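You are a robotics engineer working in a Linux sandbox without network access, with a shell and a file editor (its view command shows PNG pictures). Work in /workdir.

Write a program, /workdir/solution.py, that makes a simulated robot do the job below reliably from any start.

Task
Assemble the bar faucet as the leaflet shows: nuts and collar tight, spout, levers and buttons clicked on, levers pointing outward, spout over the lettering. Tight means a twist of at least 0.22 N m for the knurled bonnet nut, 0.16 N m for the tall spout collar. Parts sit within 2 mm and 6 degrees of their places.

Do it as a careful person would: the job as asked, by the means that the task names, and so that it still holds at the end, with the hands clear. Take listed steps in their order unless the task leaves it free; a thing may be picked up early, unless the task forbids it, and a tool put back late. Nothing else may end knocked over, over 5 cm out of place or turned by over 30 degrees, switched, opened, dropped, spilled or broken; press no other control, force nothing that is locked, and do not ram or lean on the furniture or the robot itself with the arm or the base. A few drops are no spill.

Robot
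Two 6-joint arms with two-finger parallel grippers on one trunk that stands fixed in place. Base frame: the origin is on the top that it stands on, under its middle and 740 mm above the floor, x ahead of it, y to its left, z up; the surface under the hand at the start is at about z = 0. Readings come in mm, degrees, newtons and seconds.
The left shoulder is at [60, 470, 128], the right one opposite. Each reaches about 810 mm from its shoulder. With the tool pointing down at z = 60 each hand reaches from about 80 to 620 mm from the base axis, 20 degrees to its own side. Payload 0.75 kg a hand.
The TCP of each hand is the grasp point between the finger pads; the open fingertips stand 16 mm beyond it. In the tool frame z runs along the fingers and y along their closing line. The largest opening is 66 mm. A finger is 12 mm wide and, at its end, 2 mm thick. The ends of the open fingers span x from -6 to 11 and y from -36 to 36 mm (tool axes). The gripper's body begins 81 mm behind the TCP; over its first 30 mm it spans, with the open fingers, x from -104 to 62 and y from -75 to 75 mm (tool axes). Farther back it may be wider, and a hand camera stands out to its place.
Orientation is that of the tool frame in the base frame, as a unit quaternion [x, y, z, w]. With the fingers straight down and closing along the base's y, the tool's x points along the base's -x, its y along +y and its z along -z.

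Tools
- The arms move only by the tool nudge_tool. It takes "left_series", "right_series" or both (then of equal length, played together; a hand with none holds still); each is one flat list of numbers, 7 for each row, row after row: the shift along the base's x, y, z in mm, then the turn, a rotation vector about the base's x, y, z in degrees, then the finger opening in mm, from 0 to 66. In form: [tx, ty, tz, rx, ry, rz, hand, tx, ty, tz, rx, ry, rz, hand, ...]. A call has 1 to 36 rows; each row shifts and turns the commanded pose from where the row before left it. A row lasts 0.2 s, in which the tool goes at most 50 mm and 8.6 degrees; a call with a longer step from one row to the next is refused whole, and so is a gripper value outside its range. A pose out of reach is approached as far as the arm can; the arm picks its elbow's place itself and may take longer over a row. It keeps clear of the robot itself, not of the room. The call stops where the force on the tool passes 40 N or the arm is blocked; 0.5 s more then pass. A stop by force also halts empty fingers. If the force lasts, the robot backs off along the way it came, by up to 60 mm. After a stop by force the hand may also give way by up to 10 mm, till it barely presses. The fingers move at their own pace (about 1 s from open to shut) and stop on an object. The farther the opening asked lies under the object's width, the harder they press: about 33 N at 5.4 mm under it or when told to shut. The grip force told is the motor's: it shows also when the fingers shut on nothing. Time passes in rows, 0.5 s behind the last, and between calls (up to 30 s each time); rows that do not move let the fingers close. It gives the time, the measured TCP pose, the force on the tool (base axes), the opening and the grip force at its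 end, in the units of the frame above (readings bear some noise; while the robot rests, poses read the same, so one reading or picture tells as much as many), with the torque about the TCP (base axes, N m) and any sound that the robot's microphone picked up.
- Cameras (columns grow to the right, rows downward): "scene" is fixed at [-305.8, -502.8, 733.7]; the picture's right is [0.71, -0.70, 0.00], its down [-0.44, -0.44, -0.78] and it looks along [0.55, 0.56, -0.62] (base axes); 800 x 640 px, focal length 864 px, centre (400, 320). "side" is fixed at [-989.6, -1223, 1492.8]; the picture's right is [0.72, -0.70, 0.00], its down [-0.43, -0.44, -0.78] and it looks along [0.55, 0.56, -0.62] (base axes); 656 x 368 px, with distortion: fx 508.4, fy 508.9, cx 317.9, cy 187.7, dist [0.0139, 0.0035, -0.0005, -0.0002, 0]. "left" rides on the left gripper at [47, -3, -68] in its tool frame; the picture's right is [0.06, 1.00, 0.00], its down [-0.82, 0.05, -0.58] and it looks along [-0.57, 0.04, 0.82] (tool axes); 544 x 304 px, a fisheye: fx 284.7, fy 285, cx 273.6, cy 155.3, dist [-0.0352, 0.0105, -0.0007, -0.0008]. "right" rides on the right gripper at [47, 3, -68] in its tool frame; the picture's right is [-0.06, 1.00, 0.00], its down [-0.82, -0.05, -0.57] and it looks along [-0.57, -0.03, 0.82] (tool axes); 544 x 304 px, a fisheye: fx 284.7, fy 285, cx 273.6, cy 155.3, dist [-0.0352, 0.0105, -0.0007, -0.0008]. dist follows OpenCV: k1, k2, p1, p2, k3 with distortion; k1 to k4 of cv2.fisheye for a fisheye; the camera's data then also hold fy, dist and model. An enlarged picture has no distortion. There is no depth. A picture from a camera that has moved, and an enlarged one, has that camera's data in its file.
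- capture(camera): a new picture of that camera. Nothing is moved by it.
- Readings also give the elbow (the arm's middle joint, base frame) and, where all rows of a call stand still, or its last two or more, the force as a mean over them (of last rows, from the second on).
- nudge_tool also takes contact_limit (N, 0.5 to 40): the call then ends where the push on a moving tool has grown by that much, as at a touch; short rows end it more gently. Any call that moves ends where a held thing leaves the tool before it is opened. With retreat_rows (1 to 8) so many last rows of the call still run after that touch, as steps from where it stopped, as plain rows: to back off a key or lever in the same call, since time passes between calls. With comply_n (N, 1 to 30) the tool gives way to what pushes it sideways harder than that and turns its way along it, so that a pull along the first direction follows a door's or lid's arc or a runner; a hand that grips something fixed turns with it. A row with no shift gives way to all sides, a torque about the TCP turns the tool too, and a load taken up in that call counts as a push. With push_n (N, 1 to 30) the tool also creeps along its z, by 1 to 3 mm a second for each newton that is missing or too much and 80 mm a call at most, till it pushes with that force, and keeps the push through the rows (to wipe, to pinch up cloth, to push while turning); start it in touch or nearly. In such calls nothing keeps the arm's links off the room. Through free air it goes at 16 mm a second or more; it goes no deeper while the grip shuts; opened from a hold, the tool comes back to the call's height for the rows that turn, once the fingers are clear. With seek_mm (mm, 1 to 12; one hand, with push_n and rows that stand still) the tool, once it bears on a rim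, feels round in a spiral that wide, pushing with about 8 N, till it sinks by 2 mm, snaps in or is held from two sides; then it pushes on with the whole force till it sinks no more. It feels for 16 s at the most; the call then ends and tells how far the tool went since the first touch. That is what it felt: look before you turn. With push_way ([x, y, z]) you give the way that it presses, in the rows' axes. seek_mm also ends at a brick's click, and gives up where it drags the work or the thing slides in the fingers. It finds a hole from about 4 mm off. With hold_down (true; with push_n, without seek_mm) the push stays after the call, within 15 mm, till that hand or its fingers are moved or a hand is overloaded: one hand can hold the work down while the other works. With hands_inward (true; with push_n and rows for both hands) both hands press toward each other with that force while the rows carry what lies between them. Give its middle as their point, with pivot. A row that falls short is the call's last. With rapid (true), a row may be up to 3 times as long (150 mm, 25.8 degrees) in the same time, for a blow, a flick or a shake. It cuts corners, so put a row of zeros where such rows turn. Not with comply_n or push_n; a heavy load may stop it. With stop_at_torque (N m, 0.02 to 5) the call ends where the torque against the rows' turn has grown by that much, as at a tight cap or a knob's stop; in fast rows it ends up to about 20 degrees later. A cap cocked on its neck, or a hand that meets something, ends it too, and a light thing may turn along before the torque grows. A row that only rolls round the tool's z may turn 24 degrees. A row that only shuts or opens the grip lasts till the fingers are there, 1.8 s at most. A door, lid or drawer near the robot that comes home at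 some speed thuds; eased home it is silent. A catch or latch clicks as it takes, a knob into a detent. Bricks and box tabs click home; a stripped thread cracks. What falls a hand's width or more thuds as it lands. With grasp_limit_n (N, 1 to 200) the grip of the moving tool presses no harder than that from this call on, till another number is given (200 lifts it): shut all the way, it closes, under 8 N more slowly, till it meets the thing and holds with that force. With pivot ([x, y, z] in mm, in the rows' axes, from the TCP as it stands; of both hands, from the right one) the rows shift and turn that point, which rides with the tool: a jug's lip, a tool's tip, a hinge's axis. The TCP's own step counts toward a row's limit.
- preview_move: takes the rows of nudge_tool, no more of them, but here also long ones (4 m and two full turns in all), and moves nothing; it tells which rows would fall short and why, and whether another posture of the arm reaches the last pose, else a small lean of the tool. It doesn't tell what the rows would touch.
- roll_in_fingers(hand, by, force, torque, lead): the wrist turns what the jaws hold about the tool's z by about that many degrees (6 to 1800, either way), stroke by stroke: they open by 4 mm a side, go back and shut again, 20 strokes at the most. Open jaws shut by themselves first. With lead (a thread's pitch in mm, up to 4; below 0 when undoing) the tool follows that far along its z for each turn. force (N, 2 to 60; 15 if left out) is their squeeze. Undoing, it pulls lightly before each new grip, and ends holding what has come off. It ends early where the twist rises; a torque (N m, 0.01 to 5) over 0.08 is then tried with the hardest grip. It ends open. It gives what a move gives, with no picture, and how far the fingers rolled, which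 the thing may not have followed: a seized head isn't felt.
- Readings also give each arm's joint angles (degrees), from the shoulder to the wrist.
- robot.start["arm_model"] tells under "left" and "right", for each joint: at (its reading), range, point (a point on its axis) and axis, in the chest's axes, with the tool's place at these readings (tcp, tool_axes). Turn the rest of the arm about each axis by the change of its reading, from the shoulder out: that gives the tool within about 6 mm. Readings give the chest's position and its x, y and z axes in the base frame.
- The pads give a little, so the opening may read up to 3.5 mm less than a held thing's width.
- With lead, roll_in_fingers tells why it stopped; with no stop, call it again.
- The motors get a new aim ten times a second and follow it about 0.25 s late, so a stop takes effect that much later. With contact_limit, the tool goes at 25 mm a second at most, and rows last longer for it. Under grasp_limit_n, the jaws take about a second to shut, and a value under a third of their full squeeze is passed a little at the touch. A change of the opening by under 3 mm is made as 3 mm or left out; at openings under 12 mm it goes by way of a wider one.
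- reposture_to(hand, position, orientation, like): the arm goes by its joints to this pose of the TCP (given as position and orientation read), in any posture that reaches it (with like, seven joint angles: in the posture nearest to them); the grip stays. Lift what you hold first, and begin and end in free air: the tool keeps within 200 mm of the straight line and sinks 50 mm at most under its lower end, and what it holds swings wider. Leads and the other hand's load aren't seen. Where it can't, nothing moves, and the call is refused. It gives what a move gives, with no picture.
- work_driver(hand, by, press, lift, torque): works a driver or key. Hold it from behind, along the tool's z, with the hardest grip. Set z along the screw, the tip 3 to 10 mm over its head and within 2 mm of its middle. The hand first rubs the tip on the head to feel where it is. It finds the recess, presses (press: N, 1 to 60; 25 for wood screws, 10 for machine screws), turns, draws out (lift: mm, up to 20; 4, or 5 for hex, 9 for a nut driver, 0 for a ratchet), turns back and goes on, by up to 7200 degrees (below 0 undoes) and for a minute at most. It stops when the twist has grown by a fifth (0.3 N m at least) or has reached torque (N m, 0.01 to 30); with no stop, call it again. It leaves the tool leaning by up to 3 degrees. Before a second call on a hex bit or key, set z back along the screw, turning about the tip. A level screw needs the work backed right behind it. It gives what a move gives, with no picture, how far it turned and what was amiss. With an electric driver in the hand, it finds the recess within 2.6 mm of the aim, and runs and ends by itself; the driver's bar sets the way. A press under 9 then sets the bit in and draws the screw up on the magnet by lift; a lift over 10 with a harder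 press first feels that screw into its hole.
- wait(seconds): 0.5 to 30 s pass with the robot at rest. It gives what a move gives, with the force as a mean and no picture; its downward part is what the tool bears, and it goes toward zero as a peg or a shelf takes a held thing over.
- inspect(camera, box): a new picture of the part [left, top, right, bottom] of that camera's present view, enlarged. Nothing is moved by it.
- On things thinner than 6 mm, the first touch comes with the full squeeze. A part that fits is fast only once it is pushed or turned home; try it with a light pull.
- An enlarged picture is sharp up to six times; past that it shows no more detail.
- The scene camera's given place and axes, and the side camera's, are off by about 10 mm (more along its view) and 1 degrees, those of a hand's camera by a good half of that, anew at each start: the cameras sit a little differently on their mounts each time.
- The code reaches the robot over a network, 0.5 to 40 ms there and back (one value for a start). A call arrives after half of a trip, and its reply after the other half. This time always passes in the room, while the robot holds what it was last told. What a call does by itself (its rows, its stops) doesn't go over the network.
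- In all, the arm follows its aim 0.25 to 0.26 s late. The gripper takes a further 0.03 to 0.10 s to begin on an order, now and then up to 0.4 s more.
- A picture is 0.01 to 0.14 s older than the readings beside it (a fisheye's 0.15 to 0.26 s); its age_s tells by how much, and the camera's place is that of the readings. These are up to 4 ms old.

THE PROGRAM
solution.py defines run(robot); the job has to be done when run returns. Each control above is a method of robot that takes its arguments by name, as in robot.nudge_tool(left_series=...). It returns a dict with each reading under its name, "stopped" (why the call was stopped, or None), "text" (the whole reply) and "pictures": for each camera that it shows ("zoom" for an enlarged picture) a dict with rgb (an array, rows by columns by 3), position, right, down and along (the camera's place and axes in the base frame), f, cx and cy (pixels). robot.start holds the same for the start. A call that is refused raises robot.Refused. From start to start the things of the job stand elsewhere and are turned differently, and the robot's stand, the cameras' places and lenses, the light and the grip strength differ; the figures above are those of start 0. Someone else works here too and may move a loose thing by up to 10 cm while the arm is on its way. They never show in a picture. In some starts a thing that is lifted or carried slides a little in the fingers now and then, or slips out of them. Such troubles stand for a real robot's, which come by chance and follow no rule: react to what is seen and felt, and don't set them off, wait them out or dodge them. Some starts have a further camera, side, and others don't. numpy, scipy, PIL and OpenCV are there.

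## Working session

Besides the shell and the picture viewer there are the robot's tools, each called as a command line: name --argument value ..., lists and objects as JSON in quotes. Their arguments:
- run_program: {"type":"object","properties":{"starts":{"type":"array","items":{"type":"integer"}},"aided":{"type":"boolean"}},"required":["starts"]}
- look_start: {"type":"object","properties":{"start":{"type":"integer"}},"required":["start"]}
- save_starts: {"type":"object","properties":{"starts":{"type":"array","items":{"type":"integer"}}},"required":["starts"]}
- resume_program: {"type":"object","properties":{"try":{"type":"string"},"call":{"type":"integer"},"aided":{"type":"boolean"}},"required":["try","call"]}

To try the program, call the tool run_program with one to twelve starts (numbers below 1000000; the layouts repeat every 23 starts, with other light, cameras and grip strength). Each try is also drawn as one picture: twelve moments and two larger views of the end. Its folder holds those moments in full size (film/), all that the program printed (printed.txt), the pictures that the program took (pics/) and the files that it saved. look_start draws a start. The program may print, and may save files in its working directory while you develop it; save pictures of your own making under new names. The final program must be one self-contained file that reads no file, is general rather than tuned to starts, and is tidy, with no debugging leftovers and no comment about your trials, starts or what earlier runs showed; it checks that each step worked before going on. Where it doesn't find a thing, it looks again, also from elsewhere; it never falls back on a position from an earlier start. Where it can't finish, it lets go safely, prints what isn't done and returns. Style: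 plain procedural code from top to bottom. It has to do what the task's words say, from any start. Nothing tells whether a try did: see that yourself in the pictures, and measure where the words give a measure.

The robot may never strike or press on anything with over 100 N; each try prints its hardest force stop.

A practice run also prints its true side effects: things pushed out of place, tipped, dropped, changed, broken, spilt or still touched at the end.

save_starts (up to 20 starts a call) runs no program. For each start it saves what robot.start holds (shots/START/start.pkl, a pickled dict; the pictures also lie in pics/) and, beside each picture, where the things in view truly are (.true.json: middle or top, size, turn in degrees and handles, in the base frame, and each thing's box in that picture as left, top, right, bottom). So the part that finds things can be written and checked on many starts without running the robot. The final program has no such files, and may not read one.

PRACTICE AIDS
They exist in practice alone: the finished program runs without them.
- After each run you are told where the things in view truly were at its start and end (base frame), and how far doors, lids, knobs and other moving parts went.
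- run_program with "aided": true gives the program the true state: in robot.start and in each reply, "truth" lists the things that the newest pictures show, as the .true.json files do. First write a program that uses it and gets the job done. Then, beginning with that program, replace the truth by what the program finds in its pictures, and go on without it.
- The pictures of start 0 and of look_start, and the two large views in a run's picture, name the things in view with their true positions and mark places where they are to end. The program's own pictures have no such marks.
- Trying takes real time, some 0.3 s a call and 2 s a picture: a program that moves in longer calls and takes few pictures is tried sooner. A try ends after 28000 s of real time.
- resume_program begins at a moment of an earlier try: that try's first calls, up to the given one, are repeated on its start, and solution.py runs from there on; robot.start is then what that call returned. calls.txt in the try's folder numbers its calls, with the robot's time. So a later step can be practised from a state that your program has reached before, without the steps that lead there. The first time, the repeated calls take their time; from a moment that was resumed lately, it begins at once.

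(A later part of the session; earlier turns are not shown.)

```bash
cd /workdir; ls -R runs/002_start1; cat runs/002_start1/calls.txt; python3 -c "
from PIL import Image
import glob
for f in sorted(glob.glob('runs/002_start1/pics/*.png')): print(f, Image.open(f).size)"
```

```text
runs/002_start1:
calls.txt
film
film.png
pics
printed.txt
solution.py

runs/002_start1/film:
00_0s.png
01_0s.png
02_0s.png
03_2s.png
04_2s.png
05_2s.png
06_2s.png
07_2s.png
08_2s.png
09_2s.png
10_2s.png
11_2s.png

runs/002_start1/pics:
000_left.json
000_left.png
000_right.json
000_right.png
000_scene.json
000_scene.png
000_side.json
000_side.png
002_scene.json
002_scene.png
003_zoom.json
003_zoom.png
004_zoom.json
004_zoom.png
005_zoom.json
005_zoom.png
006_zoom.json
006_zoom.png
007_zoom.json
007_zoom.png
008_zoom.json
008_zoom.png
009_zoom.json
009_zoom.png
010_zoom.json
010_zoom.png
011_zoom.json
011_zoom.png
012_zoom.json
012_zoom.png
013_zoom.json
013_zoom.png
1 1.6 s nudge_tool
2 1.6 s capture
3 1.6 s inspect
4 1.7 s inspect
5 1.7 s inspect
6 1.8 s inspect
7 1.8 s inspect
8 1.9 s inspect
9 1.9 s inspect
10 1.9 s inspect
11 2.0 s inspect
12 2.0 s inspect
13 2.1 s inspect
runs/002_start1/pics/000_left.png (544, 304)
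runs/002_start1/pics/000_right.png (544, 304)
runs/002_start1/pics/000_scene.png (800, 640)
runs/002_start1/pics/000_side.png (656, 368)
runs/002_start1/pics/002_scene.png (800, 640)
runs/002_start1/pics/003_zoom.png (800, 640)
runs/002_start1/pics/004_zoom.png (800, 640)
runs/002_start1/pics/005_zoom.png (800, 640)
runs/002_start1/pics/006_zoom.png (800, 640)
runs/002_start1/pics/007_zoom.png (800, 640)
runs/002_start1/pics/008_zoom.png (800, 640)
runs/002_start1/pics/009_zoom.png (800, 640)
runs/002_start1/pics/010_zoom.png (800, 640)
runs/002_start1/pics/011_zoom.png (800, 640)
runs/002_start1/pics/012_zoom.png (800, 640)
runs/002_start1/pics/013_zoom.png (544, 544)
```

View /workdir/runs/002_start1/film.png

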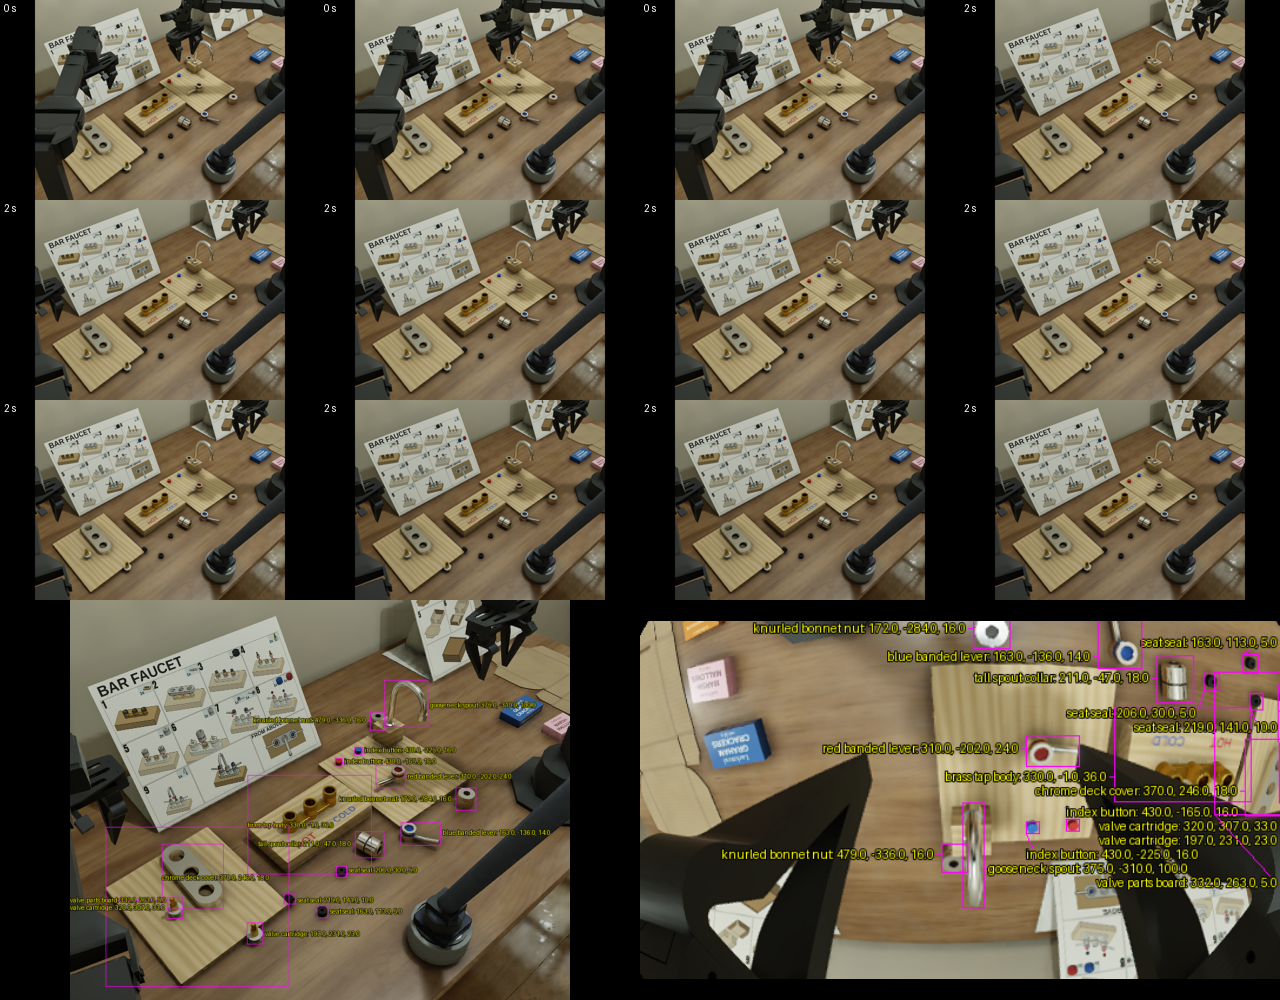

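```bash
cd /workdir; python3 -c "
from PIL import Image
import numpy as np
L=lambda i: np.array(Image.open(f'runs/002_start1/pics/{i:03d}_zoom.png').convert('RGB'))
Image.fromarray(np.vstack([np.hstack([L(4),L(5)]),np.hstack([L(6),L(7)])])).save('m0.png')
Image.fromarray(np.vstack([np.hstack([L(8),L(9)]),np.hstack([L(10),L(12)])])).save('m1.png')
"
```

```text
(no output)
```

View /workdir/m0.png

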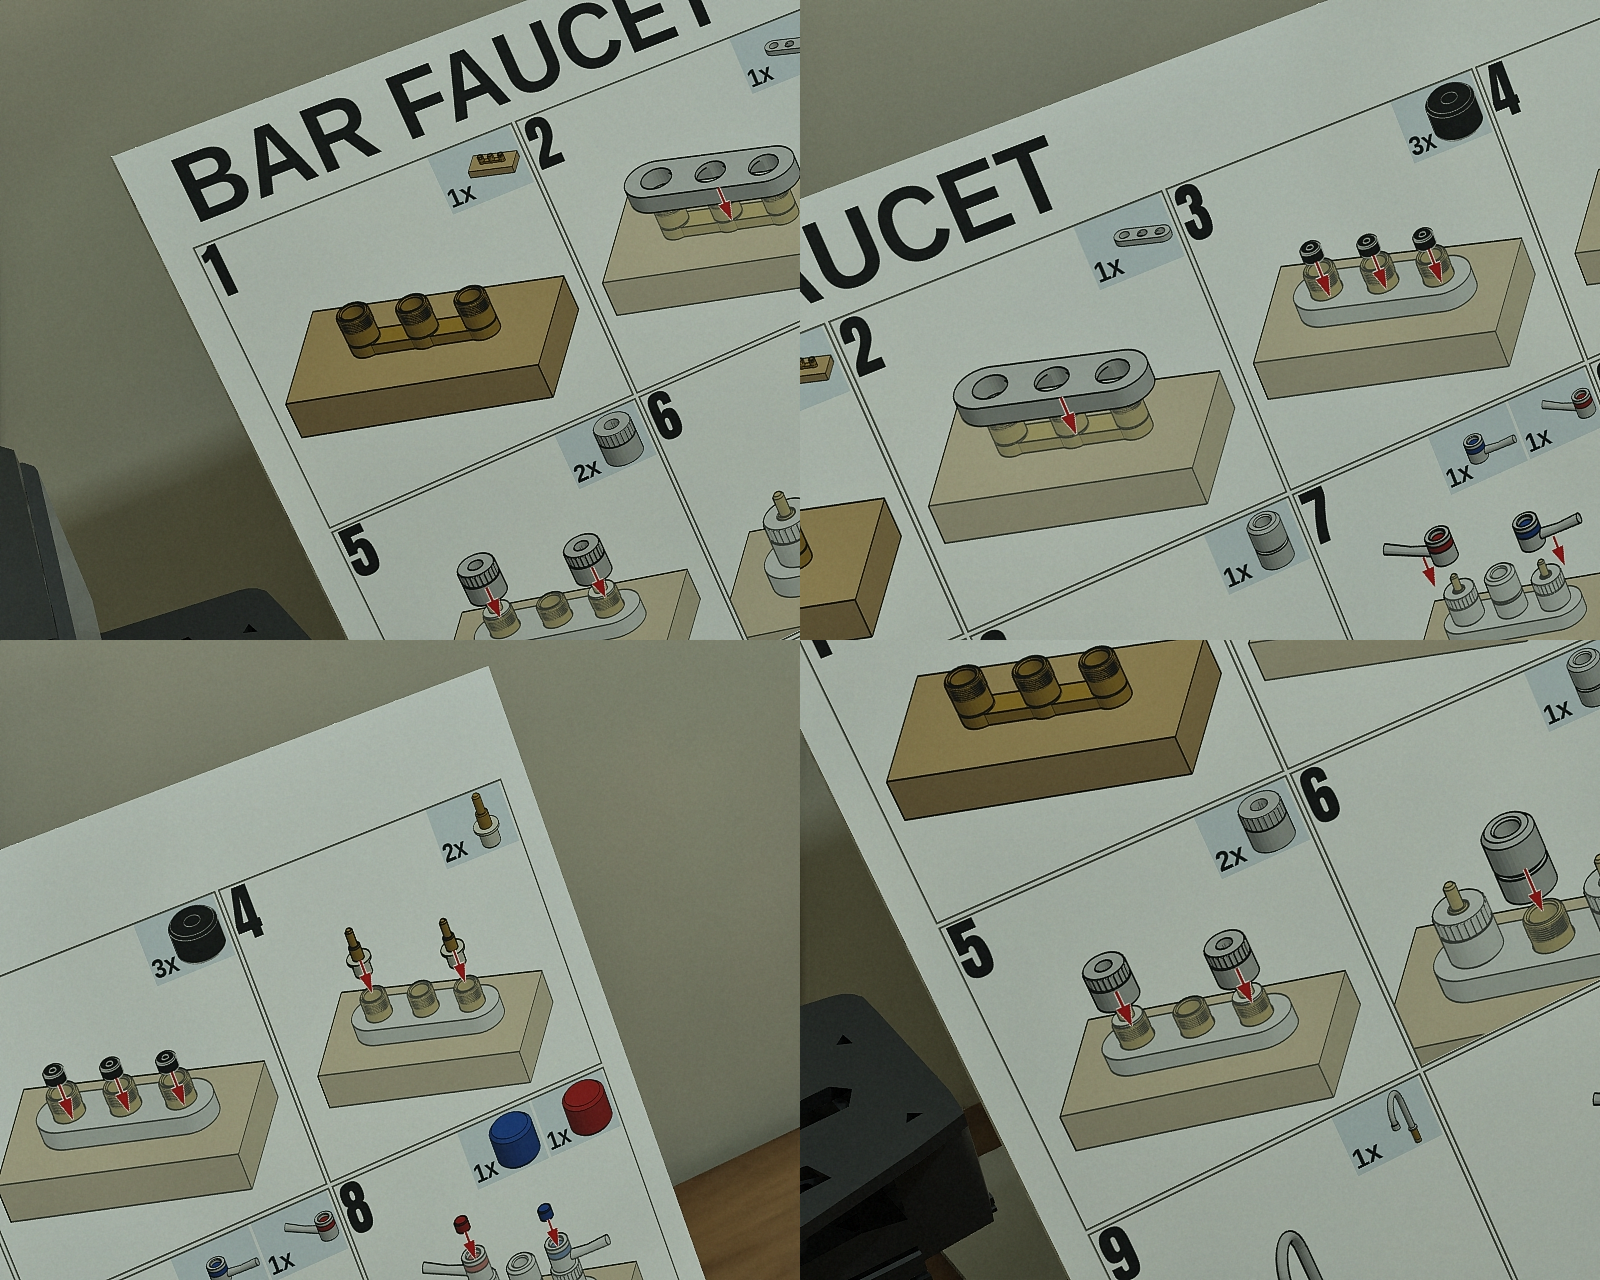

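View /workdir/m1.png

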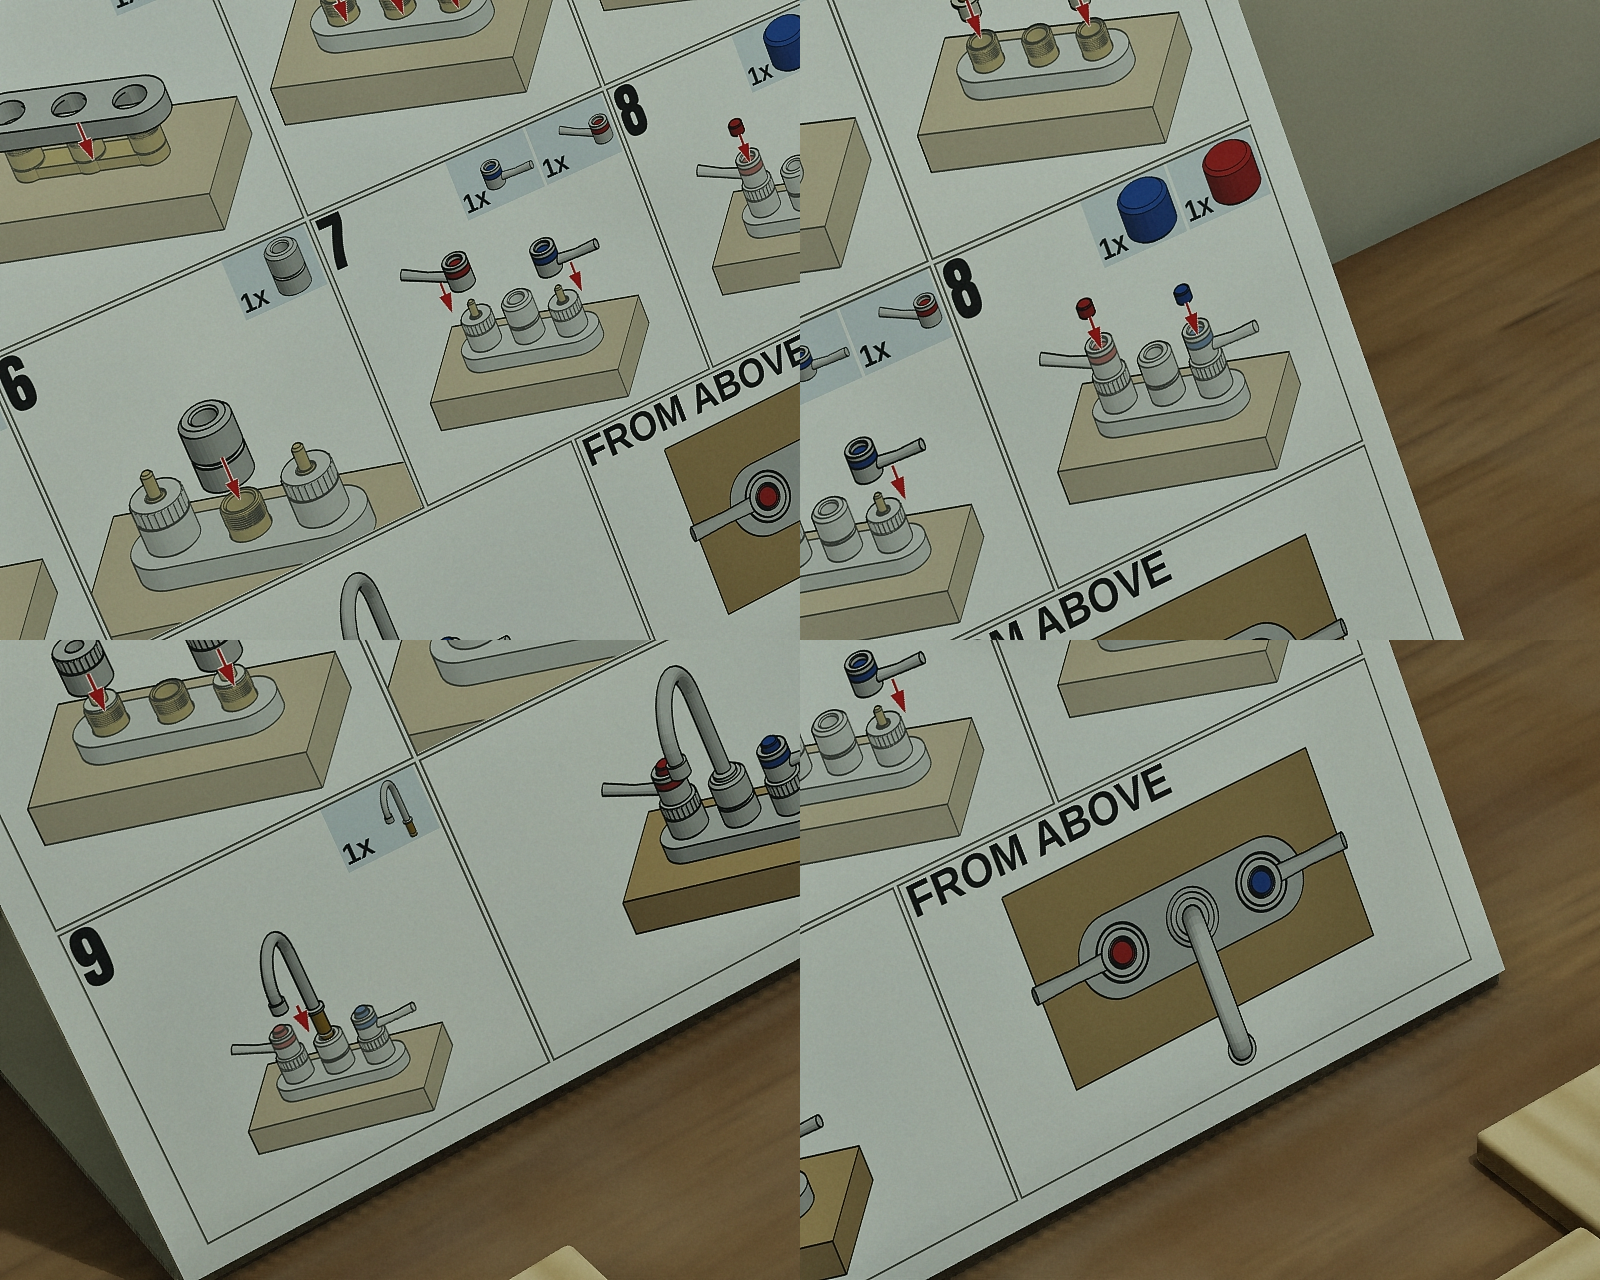

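```bash
cd /workdir
cat > solution.py <<'EOF'
import numpy as np, os, sys, time
from scipy.spatial.transform import Rotation as Rot
def run(robot):
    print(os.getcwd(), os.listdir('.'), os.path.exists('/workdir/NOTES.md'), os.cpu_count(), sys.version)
    s=robot.start
    p0=np.array(s['left_position']); R0=Rot.from_quat(s['left_orientation'])
    cmd=p0.copy()
    def go(rows,tag='',**k):
        nonlocal cmd
        t=time.time()
        rows=np.array(rows,float).reshape(-1,3)
        ser=[]
        for r in rows: ser+= list(map(float,r))+[0,0,0,66]
        r=robot.nudge_tool(left_series=ser,**k)
        cmd=cmd+rows.sum(0)
        p=np.array(r['left_position'])
        print(tag,np.round(rows.sum(0),1),'pos',p,'err',np.round(p-cmd,1),'rot',np.round((Rot.from_quat(r['left_orientation'])*R0.inv()).as_rotvec(degrees=True),1),'F',r['left_ft_force'],'t',r['time_s'],round(time.time()-t,2),r['stopped'])
        return r
    go([[0,0,0]])
    go([[-5,-30,-20]]*4)
    go([[0,0,0]]*3)
    for i in range(8): go([[1,0,0]])
    for i in range(8): go([[-1,0,0]])
    for i in range(8): go([[0,1,0]])
    for i in range(8): go([[0,-1,0]])
    for i in range(8): go([[0,0,2]])
    for i in range(8): go([[0,0,-2]])
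    for d in ([20,0,0],[0,20,0],[0,0,20],[-20,0,0],[0,-20,0],[0,0,-20]):
        go([d],'big'); go([-np.array(d)],'back')
    for rep in range(3):
        a=np.array([[8,8,8],[-7,-7,-7],[6,-6,6],[-5,5,-5],[4,4,4],[-3,-3,-3],[2,-2,2],[-1,1,-1],[0,0,0]],float)
        go(np.diff(np.vstack([[0,0,0],a]),axis=0),'dither')
        go([[1,0,0]])
    r=go([[0,0,0]]*3)
    print(r['text'])
    for i in range(3):
        t=time.time(); robot.capture(camera='left'); print('cap',time.time()-t)
    for i in range(3):
        t=time.time(); robot.inspect(camera='left',box=[200,80,350,230]); print('ins',time.time()-t)
    for i in range(2):
        t=time.time(); robot.inspect(camera='scene',box=[200,80,350,230]); print('ins',time.time()-t)
    print(robot.preview_move(left_series=[0,-300,0,0,0,0,66])['text'])
    print(robot.preview_move(left_series=[0,0,0,0,0,0,66]))
EOF
```

```text
(no output)
```

run_program --starts '[0]'

```text
start 0: the program ran to its end; ended at 57 s after 80 calls; force stops 0; side effects: none; picture: runs/003_start0/film.png
truly, at the start (base frame, mm): brass tap body middle [248.0, 7.0, 36.0], turned -88.0 degrees; chrome deck cover middle [385.0, 316.0, 18.0], turned 154.0 degrees; seat seal middle [196.0, 168.0, 15.0], turned 162.0 degrees; seat seal middle [324.0, 412.0, 5.0], turned 70.0 degrees; seat seal middle [429.0, 202.0, 5.0], turned 35.0 degrees; valve cartridge middle [263.0, 320.0, 33.0], turned -92.0 degrees; valve cartridge middle [151.0, -26.0, 23.0], turned 173.0 degrees; knurled bonnet nut middle [394.0, 91.0, 16.0], turned -113.0 degrees; knurled bonnet nut middle [290.0, -369.0, 21.0], turned 11.0 degrees; tall spout collar middle [325.0, -207.0, 28.0], turned 54.0 degrees; red banded lever middle [260.0, -202.0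, 24.0], turned -90.0 degrees; blue banded lever middle [193.0, -230.0, 24.0], turned -5.0 degrees; index button middle [380.0, -165.0, 16.0], turned -90.0 degrees; index button middle [380.0, -225.0, 16.0], turned -90.0 degrees; gooseneck spout middle [325.0, -310.0, 100.0], turned -90.0 degrees; spout parts board middle [285.0, -240.0, 27.0], turned -90.0 degrees
truly, at the end (base frame, mm): brass tap body middle [248.0, 7.0, 36.0], turned -88.0 degrees; chrome deck cover middle [385.0, 316.0, 18.0], turned 154.0 degrees; seat seal middle [196.0, 168.0, 15.0], turned 162.0 degrees; seat seal middle [324.0, 412.0, 5.0], turned 70.0 degrees; seat seal middle [429.0, 202.0, 5.0], turned 35.0 degrees; valve cartridge middle [263.0, 320.0, 33.0], turned -92.0 degrees; valve cartridge middle [151.0, -26.0, 23.0], turned 173.0 degrees; knurled bonnet nut middle [394.0, 91.0, 16.0], turned -113.0 degrees; knurled bonnet nut middle [290.0, -369.0, 21.0], turned 11.0 degrees; tall spout collar middle [325.0, -207.0, 28.0], turned 54.0 degrees; red banded lever middle [260.0, -202.0, 24.0], turned -90.0 degrees; blue banded lever middle [193.0, -230.0, 24.0], turned -5.0 degrees; index button middle [380.0, -165.0, 16.0], turned -90.0 degrees; index button middle [380.0, -225.0, 16.0], turned -90.0 degrees; gooseneck spout middle [325.0, -310.0, 100.0], turned -90.0 degrees; spout parts board middle [285.0, -240.0, 27.0], turned -90.0 degrees
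7.5] t 44.5 0.48 None
back [ 0. 20.  0.] pos [302.6  25.7 131.4] err [  0.3  -1.5 -15.3] rot [1.6 0.7 0.1] F [12.7, -24.7, 4.1] t 45.2 0.74 None
big [  0.   0. -20.] pos [301.4  27.9 114.5] err [ -0.9   0.7 -12.2] rot [1.6 0.6 0.1] F [13.1, -24.2, 2.7] t 46.0 0.74 None
back [ 0.  0. 20.] pos [301.   28.7 127.1] err [ -1.3   1.5 -19.6] rot [1.9 0.7 0.1] F [-0.2, 0.9, -9.1] t 46.7 0.8 None
dither [0. 0. 0.] pos [301.5  26.8 140.9] err [-0.8 -0.4 -5.8] rot [ 0.6  0.  -0. ] F [1.9, -3.7, -0.6] t 49.0 1.56 None
 [1. 0. 0.] pos [301.8  27.1 141. ] err [-1.5 -0.1 -5.7] rot [ 0.6 -0.   0.1] F [-6.1, 10.2, -7.8] t 49.7 0.52 None
dither [0. 0. 0.] pos [302.6  27.8 136.7] err [ -0.7   0.6 -10. ] rot [ 0.9  0.2 -0. ] F [3.5, -7.0, -0.7] t 52.0 2.01 None
 [1. 0. 0.] pos [302.9  28.  136.8] err [-1.4  0.8 -9.9] rot [0.9 0.2 0.1] F [-1.9, 2.8, -4.5] t 52.8 0.96 None
dither [0. 0. 0.] pos [303.6  28.5 136. ] err [ -0.7   1.3 -10.7] rot [ 0.9  0.2 -0. ] F [8.2, -14.3, 2.9] t 55.1 2.18 None
 [1. 0. 0.] pos [303.9  28.7 136.1] err [ -1.4   1.5 -10.6] rot [0.8 0.2 0.1] F [0.1, -0.9, -2.0] t 55.8 0.52 None
 [0. 0. 0.] pos [304.   28.7 136.3] err [ -1.3   1.5 -10.4] rot [0.8 0.2 0.1] F [0.8, -2.2, -2.0] t 56.9 0.89 None
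time_s: 56.9
left_position: [304.0, 28.7, 136.3]
left_orientation: [-0.001, 1.0, 0.011, -0.006]
left_ft_force: [0.8, -2.2, -2.0]
left_mean force: [0.19, -1.32, -2.14]
left_wrist_torque: [-0.01, -0.03, 0.02]
left_width: 66.0
left_grasp_force: 0.0
left_joint angles: [61.1, 32.1, 0.0, 60.7, 0.0, 88.7, 61.1]
left_elbow: [162.2, 285.9, 349.9]
right_position: [330.6, -126.7, 226.0]
right_orientation: [0.0, 1.0, -0.008, -0.003]
right_ft_force: [0.4, -0.4, -0.5]
right_mean force: [-0.12, -0.2, -0.03]
right_wrist_torque: [0.01, 0.01, -0.04]
right_width: 66.0
right_grasp_force: 0.0
right_joint angles: [51.9, 16.4, 0.0, 68.5, -0.2, 96.1, 51.8]
right_elbow: [147.1, -357.9, 398.9]
left joints allow a turn about the tool's z of: [230.0, -110.0]
chest position: [-0.0, -0.0, 128.1]
chest axes: [[1.0, 0.0, 0.0], [0.0, 1.0, 0.0], [0.0, 0.0, 1.0]]
cap 0.8796877861022949
cap 0.8090910911560059
cap 0.7813413143157959
ins 0.8881628513336182
ins 0.7922756671905518
ins 0.9410803318023682
ins 0.7225058078765869
ins 0.6560640335083008
left hand would fall short: row 1 (row 1: the arm would meet the other arm; short by 258.0 mm and 0.0 degrees; no clear posture reaches the last pose from here)
{'stopped': None, 'text': 'every row is in reach', 'every row is in reach': '', 'pictures': {}}
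```

```bash
cd /workdir; head -66 runs/003_start0/printed.txt | cut -c1-170
```

```text
/workdir/runs/003_start0 ['.link', 'solution.py', 'printed.txt', 'pics'] True 2 3.13.15 (main, Aug  5 2026, 12:25:43) [GCC 15.3.0]
 [0. 0. 0.] pos [322.3 147.1 226.8] err [ 0.  -0.1  0.1] rot [ 0.1  0.  -0. ] F [-4.6, 7.2, -4.7] t 0.8 0.59 None
 [ -20. -120.  -80.] pos [300.4  32.8 146.9] err [-1.9  5.6  0.2] rot [ 0.5 -0.1 -0. ] F [-10.9, 18.8, -4.6] t 2.1 0.88 None
 [0. 0. 0.] pos [301.3  30.7 146.8] err [-1.   3.5  0.1] rot [ 0.3 -0.1 -0. ] F [-10.4, 20.3, -4.8] t 3.2 0.87 None
 [1. 0. 0.] pos [301.9  29.6 147. ] err [-1.4  2.4  0.3] rot [ 0.1 -0.1 -0. ] F [-11.3, 21.6, -6.7] t 3.9 0.74 None
 [1. 0. 0.] pos [302.1  28.8 147.1] err [-2.2  1.6  0.4] rot [ 0.  -0.2 -0. ] F [-12.4, 21.8, -6.7] t 4.6 0.59 None
 [1. 0. 0.] pos [302.9  28.1 147.3] err [-2.4  0.9  0.6] rot [ 0.  -0.2 -0. ] F [-12.3, 21.2, -8.1] t 5.4 0.68 None
 [1. 0. 0.] pos [304.   28.3 148. ] err [-2.3  1.1  1.3] rot [ 0.  -0.2  0.1] F [-11.8, 21.5, -7.4] t 6.1 0.74 None
 [1. 0. 0.] pos [304.3  28.1 148.2] err [-3.   0.9  1.5] rot [ 0.  -0.2  0.1] F [-12.2, 21.8, -6.2] t 6.8 0.61 None
 [1. 0. 0.] pos [305.2  28.4 148.6] err [-3.1  1.2  1.9] rot [ 0.  -0.2  0.1] F [-13.9, 21.4, -6.9] t 7.5 0.44 None
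 [1. 0. 0.] pos [306.5  28.6 148.3] err [-2.8  1.4  1.6] rot [ 0.1 -0.2  0.1] F [-10.1, 17.8, -6.0] t 8.2 0.39 None
 [1. 0. 0.] pos [306.8  28.4 148.6] err [-3.5  1.2  1.9] rot [ 0.  -0.2  0.1] F [-12.7, 21.6, -7.0] t 9.0 0.63 None
 [-1.  0.  0.] pos [306.9  28.3 148.7] err [-2.4  1.1  2. ] rot [ 0.  -0.2  0.1] F [-10.9, 19.3, -7.0] t 9.7 0.51 None
 [-1.  0.  0.] pos [307.   28.3 148.8] err [-1.3  1.1  2.1] rot [ 0.  -0.2  0.1] F [-10.3, 17.3, -5.9] t 10.4 0.52 None
 [-1.  0.  0.] pos [307.   28.2 148.8] err [-0.3  1.   2.1] rot [ 0.  -0.2  0.1] F [-4.5, 9.9, -1.2] t 11.2 1.03 None
 [-1.  0.  0.] pos [306.   28.7 147.5] err [-0.3  1.5  0.8] rot [ 0.2 -0.1 -0. ] F [6.2, -9.4, 6.4] t 11.9 0.51 None
 [-1.  0.  0.] pos [304.4  28.8 145.8] err [-0.9  1.6 -0.9] rot [ 0.5  0.  -0. ] F [7.2, -10.6, 5.7] t 12.6 0.48 None
 [-1.  0.  0.] pos [303.6  28.3 145.5] err [-0.7  1.1 -1.2] rot [ 0.5  0.  -0. ] F [4.4, -7.1, 4.0] t 13.3 0.42 None
 [-1.  0.  0.] pos [303.6  28.2 143.4] err [ 0.3  1.  -3.3] rot [ 0.5  0.  -0. ] F [8.4, -13.8, 5.3] t 14.0 0.66 None
 [-1.  0.  0.] pos [302.7  28.7 141.6] err [ 0.4  1.5 -5.1] rot [ 0.7 -0.  -0. ] F [8.7, -15.6, 5.6] t 14.8 0.78 None
 [0. 1. 0.] pos [302.6  28.8 141.1] err [ 0.3  0.6 -5.6] rot [ 0.7 -0.  -0. ] F [7.9, -15.2, 5.0] t 15.5 0.81 None
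 [0. 1. 0.] pos [302.   29.8 139.3] err [-0.3  0.6 -7.4] rot [ 0.8  0.1 -0. ] F [10.3, -17.4, 5.4] t 16.2 0.95 None
 [0. 1. 0.] pos [302.   30.  138.9] err [-0.3 -0.2 -7.8] rot [ 0.9  0.2 -0. ] F [10.4, -18.6, 5.7] t 16.9 0.67 None
 [0. 1. 0.] pos [301.4  31.1 135.5] err [ -0.9  -0.1 -11.2] rot [ 1.3  0.3 -0. ] F [11.7, -21.7, 4.8] t 17.6 0.66 None
 [0. 1. 0.] pos [301.4  31.2 135.5] err [ -0.9  -1.  -11.2] rot [ 1.3  0.3 -0. ] F [11.6, -19.7, 3.6] t 18.4 0.62 None
 [0. 1. 0.] pos [300.9  32.  133.9] err [ -1.4  -1.2 -12.8] rot [ 1.4  0.5 -0. ] F [11.9, -23.0, 4.6] t 19.1 0.41 None
 [0. 1. 0.] pos [301.1  33.6 131.5] err [ -1.2  -0.6 -15.2] rot [1.6 0.6 0.1] F [13.4, -24.0, 4.2] t 19.8 0.52 None
 [0. 1. 0.] pos [301.3  33.7 131.2] err [ -1.   -1.5 -15.5] rot [1.6 0.6 0.1] F [11.8, -23.7, 3.0] t 20.5 0.68 None
 [ 0. -1.  0.] pos [301.3  33.8 131.3] err [ -1.   -0.4 -15.4] rot [1.6 0.6 0.1] F [11.6, -22.1, 3.4] t 21.3 0.91 None
 [ 0. -1.  0.] pos [301.3  33.9 131.4] err [ -1.    0.7 -15.3] rot [1.6 0.6 0.1] F [11.7, -21.1, 3.8] t 22.0 0.65 None
 [ 0. -1.  0.] pos [301.4  33.5 132.3] err [ -0.9   1.3 -14.4] rot [1.5 0.5 0.1] F [-4.4, 7.3, -8.3] t 22.7 0.68 None
 [ 0. -1.  0.] pos [301.5  33.3 132.7] err [ -0.8   2.1 -14. ] rot [1.4 0.5 0.1] F [-3.1, 5.6, -7.8] t 23.4 0.67 None
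 [ 0. -1.  0.] pos [302.1  32.6 134.9] err [ -0.2   2.4 -11.8] rot [1.1 0.3 0.1] F [-5.4, 9.1, -7.8] t 24.2 0.66 None
 [ 0. -1.  0.] pos [302.3  30.9 138.3] err [ 0.   1.7 -8.4] rot [ 0.8  0.1 -0. ] F [-5.2, 11.9, -6.8] t 24.9 0.69 None
 [ 0. -1.  0.] pos [301.7  30.2 139.8] err [-0.6  2.  -6.9] rot [ 0.8  0.1 -0. ] F [-6.8, 13.3, -8.0] t 25.6 0.67 None
 [ 0. -1.  0.] pos [302.   28.8 142.4] err [-0.3  1.6 -4.3] rot [ 0.5  0.  -0. ] F [-7.3, 15.6, -7.8] t 26.3 0.72 None
 [0. 0. 2.] pos [301.9  28.2 145. ] err [-0.4  1.  -3.7] rot [ 0.3  0.  -0. ] F [-8.6, 16.4, -6.7] t 27.1 0.44 None
 [0. 0. 2.] pos [301.7  28.7 145.9] err [-0.6  1.5 -4.8] rot [ 0.5  0.  -0. ] F [-7.7, 15.1, -7.2] t 27.8 0.44 None
 [0. 0. 2.] pos [301.7  28.3 149.2] err [-0.6  1.1 -3.5] rot [ 0.5  0.  -0. ] F [-8.9, 15.9, -8.0] t 28.5 0.43 None
 [0. 0. 2.] pos [301.4  28.7 149.5] err [-0.9  1.5 -5.2] rot [ 0.6  0.  -0. ] F [-6.7, 11.8, -7.1] t 29.2 0.67 None
 [0. 0. 2.] pos [301.6  28.5 153.3] err [-0.7  1.3 -3.4] rot [ 0.5  0.  -0. ] F [-8.1, 16.1, -8.5] t 29.9 0.68 None
 [0. 0. 2.] pos [301.5  28.6 153.6] err [-0.8  1.4 -5.1] rot [ 0.6  0.  -0. ] F [-6.9, 13.0, -7.6] t 30.7 0.7 None
 [0. 0. 2.] pos [301.7  28.3 157.4] err [-0.6  1.1 -3.3] rot [ 0.5  0.  -0. ] F [-9.0, 16.8, -8.0] t 31.4 0.99 None
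 [0. 0. 2.] pos [301.7  28.6 158.2] err [-0.6  1.4 -4.5] rot [ 0.6  0.  -0. ] F [-8.4, 15.2, -7.8] t 32.1 0.71 None
 [ 0.  0. -2.] pos [301.8  28.4 158.6] err [-0.5  1.2 -2.1] rot [ 0.5  0.  -0. ] F [-5.3, 11.4, -5.1] t 32.8 0.69 None
 [ 0.  0. -2.] pos [301.8  27.9 158.6] err [-0.5  0.7 -0.1] rot [ 0.3 -0.1 -0. ] F [0.9, -1.7, 2.4] t 33.6 0.55 None
 [ 0.  0. -2.] pos [302.4  27.1 157.3] err [ 0.1 -0.1  0.6] rot [ 0.  -0.2 -0. ] F [5.4, -10.4, 8.0] t 34.3 0.65 None
 [ 0.  0. -2.] pos [302.2  27.4 154.6] err [-0.1  0.2 -0.1] rot [ 0.1 -0.2 -0. ] F [6.5, -11.4, 7.6] t 35.0 0.7 None
 [ 0.  0. -2.] pos [301.9  27.9 151.6] err [-0.4  0.7 -1.1] rot [ 0.2 -0.1 -0. ] F [5.8, -11.7, 5.7] t 35.7 0.73 None
 [ 0.  0. -2.] pos [302.3  27.3 150.7] err [0.  0.1 0. ] rot [ 0.1 -0.1 -0. ] F [4.9, -9.2, 5.4] t 36.5 0.97 None
 [ 0.  0. -2.] pos [301.9  27.6 147.1] err [-0.4  0.4 -1.6] rot [ 0.2 -0.1 -0. ] F [5.8, -11.4, 6.0] t 37.2 0.71 None
 [ 0.  0. -2.] pos [302.2  27.9 144.9] err [-0.1  0.7 -1.8] rot [ 0.2 -0.1 -0. ] F [6.1, -11.8, 6.5] t 37.9 0.72 None
big [20.  0.  0.] pos [319.6  29.  147.4] err [-2.7  1.8  0.7] rot [-0.1 -0.3  0.1] F [-13.3, 21.2, -7.8] t 38.6 0.53 None
back [-20.   0.   0.] pos [303.5  29.2 130.6] err [  1.2   2.  -16.1] rot [ 1.6  0.7 -0. ] F [14.0, -25.6, 3.9] t 39.3 0.59 None
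big [ 0. 20.  0.] pos [301.3  45.9 131.3] err [ -1.   -1.3 -15.4] rot [ 1.5  0.6 -0. ] F [12.7, -23.0, 3.1] t 40.2 0.81 None
back [  0. -20.   0.] pos [301.8  30.8 147.6] err [-0.5  3.6  0.9] rot [-0.2 -0.3 -0. ] F [-11.5, 20.6, -7.1] t 40.9 0.73 None
big [ 0.  0. 20.] pos [301.4  30.1 167.4] err [-0.9  2.9  0.7] rot [-0.1 -0.3 -0. ] F [-10.5, 21.0, -8.0] t 41.6 0.71 None
back [  0.   0. -20.] pos [302.   29.  153.2] err [-0.3  1.8  6.5] rot [-0.3 -0.5 -0. ] F [2.9, -4.9, 6.8] t 42.3 0.61 None
big [-20.   0.   0.] pos [284.   28.7 133.8] err [  1.7   1.5 -12.9] rot [ 1.5  0.5 -0. ] F [12.0, -22.6, 3.6] t 43.1 0.64 None
back [20.  0.  0.] pos [300.6  29.1 148.4] err [-1.7  1.9  1.7] rot [-0.1 -0.3  0.1] F [-12.1, 21.0, -7.1] t 43.8 0.45 None
big [  0. -20.   0.] pos [303.1   9.4 148. ] err [0.8 2.2 1.3] rot [-0.1 -0.3 -0.1] F [-12.0, 22.4, -7.5] t 44.5 0.48 None
back [ 0. 20.  0.] pos [302.6  25.7 131.4] err [  0.3  -1.5 -15.3] rot [1.6 0.7 0.1] F [12.7, -24.7, 4.1] t 45.2 0.74 None
big [  0.   0. -20.] pos [301.4  27.9 114.5] err [ -0.9   0.7 -12.2] rot [1.6 0.6 0.1] F [13.1, -24.2, 2.7] t 46.0 0.74 None
back [ 0.  0. 20.] pos [301.   28.7 127.1] err [ -1.3   1.5 -19.6] rot [1.9 0.7 0.1] F [-0.2, 0.9, -9.1] t 46.7 0.8 None
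dither [0. 0. 0.] pos [301.5  26.8 140.9] err [-0.8 -0.4 -5.8] rot [ 0.6  0.  -0. ] F [1.9, -3.7, -0.6] t 49.0 1.56 None
 [1. 0. 0.] pos [301.8  27.1 141. ] err [-1.5 -0.1 -5.7] rot [ 0.6 -0.   0.1] F [-6.1, 10.2, -7.8] t 49.7 0.52 None
```

```bash
mkdir -p /workdir/dev; cd /workdir; cat > dev/kin.py <<'EOF'
import numpy as np
from scipy.spatial.transform import Rotation as Rot
J6=[0,1,3,4,5,6]
def rotv(v): return Rot.from_rotvec(v).as_matrix()
def logR(R): return Rot.from_matrix(R).as_rotvec()
class Kin:
    def __init__(s,start,side):
        m=start['arm_model'][side]
        C=np.array(start['chest axes'],float).T; c=np.array(start['chest position'],float)
        C=np.eye(3); c=np.array([0,0,128.0])
        s.at=np.radians(np.array(m['at'])[J6]); s.pt=np.array(m['point'])[J6]@C.T+c
        a=np.array(m['axis'])[J6]@C.T; s.ax=a/np.linalg.norm(a,axis=1)[:,None]
        s.p0=C@np.array(m['tcp'])+c; s.R0=Rot.from_matrix(C@np.array(m['tool_axes']).T).as_matrix()
    def fk(s,q,jac=False):
        R=np.eye(3); t=np.zeros(3); A=[];P=[]
        for i in range(6):
            A.append(R@s.ax[i]); P.append(R@s.pt[i]+t)
            Q=rotv(s.ax[i]*(q[i]-s.at[i])); t=t+R@(s.pt[i]-Q@s.pt[i]); R=R@Q
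        p=R@s.p0+t; R=R@s.R0
        if not jac: return p,R
        A=np.array(A);P=np.array(P)
        return p,R,np.vstack([np.cross(A,p-P).T,A.T]),P
    def ik(s,p,R,q):
        q=np.array(q,float)
        for _ in range(30):
            pp,RR,J,_P=s.fk(q,True); e=np.r_[p-pp,logR(R@RR.T)]
            d=np.linalg.solve(J,e); q+=d*min(1,0.4/max(abs(d).max(),1e-9))
            if abs(d).max()<1e-7: break
        return q
def joints(r,side): return np.radians(np.array(r[side+'_joint angles'])[J6])
def pose(r,side): return np.array(r[side+'_position'],float),Rot.from_quat(r[side+'_orientation']).as_matrix()
EOF
cat > dev/e1.py <<'EOF'
import pickle,time
def run(robot):
    s=robot.start; side='left'; K=Kin(s,side)
    p,R=pose(s,side); qc=K.ik(p,R,joints(s,side)); log=[]
    def go(qs,tag):
        nonlocal p,R,qc
        ser=[]
        for q in qs:
            p2,R2=K.fk(q); ser+=[*map(float,p2-p),*map(float,np.degrees(logR(R2@R.T))),66]; p,R,qc=p2,R2,q
        r=robot.nudge_tool(left_series=ser)
        log.append((tag,qc.copy(),{k:v for k,v in r.items() if k!='pictures'}))
    q1=K.ik(np.array([300,30,120.]),np.diag([-1,1,-1.]),qc); q0=qc.copy()
    go([q0+(q1-q0)*f for f in np.linspace(0,1,7)[1:]],'to')
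    for j,(st,n) in enumerate([(0.15,6),(0.4,7),(0.2,6),(0.4,6),(0.3,6),(0.4,6)]):
        for sg,m in ((1,n),(-1,n+2),(1,3)):
            for i in range(m):
                q=qc.copy(); q[j]+=sg*np.radians(st); go([q],j)
    pickle.dump((dict(s),log),open('log.pkl','wb'))
    print(time.time())
EOF
cat dev/kin.py dev/e1.py > solution.py
```

```text
(no output)
```

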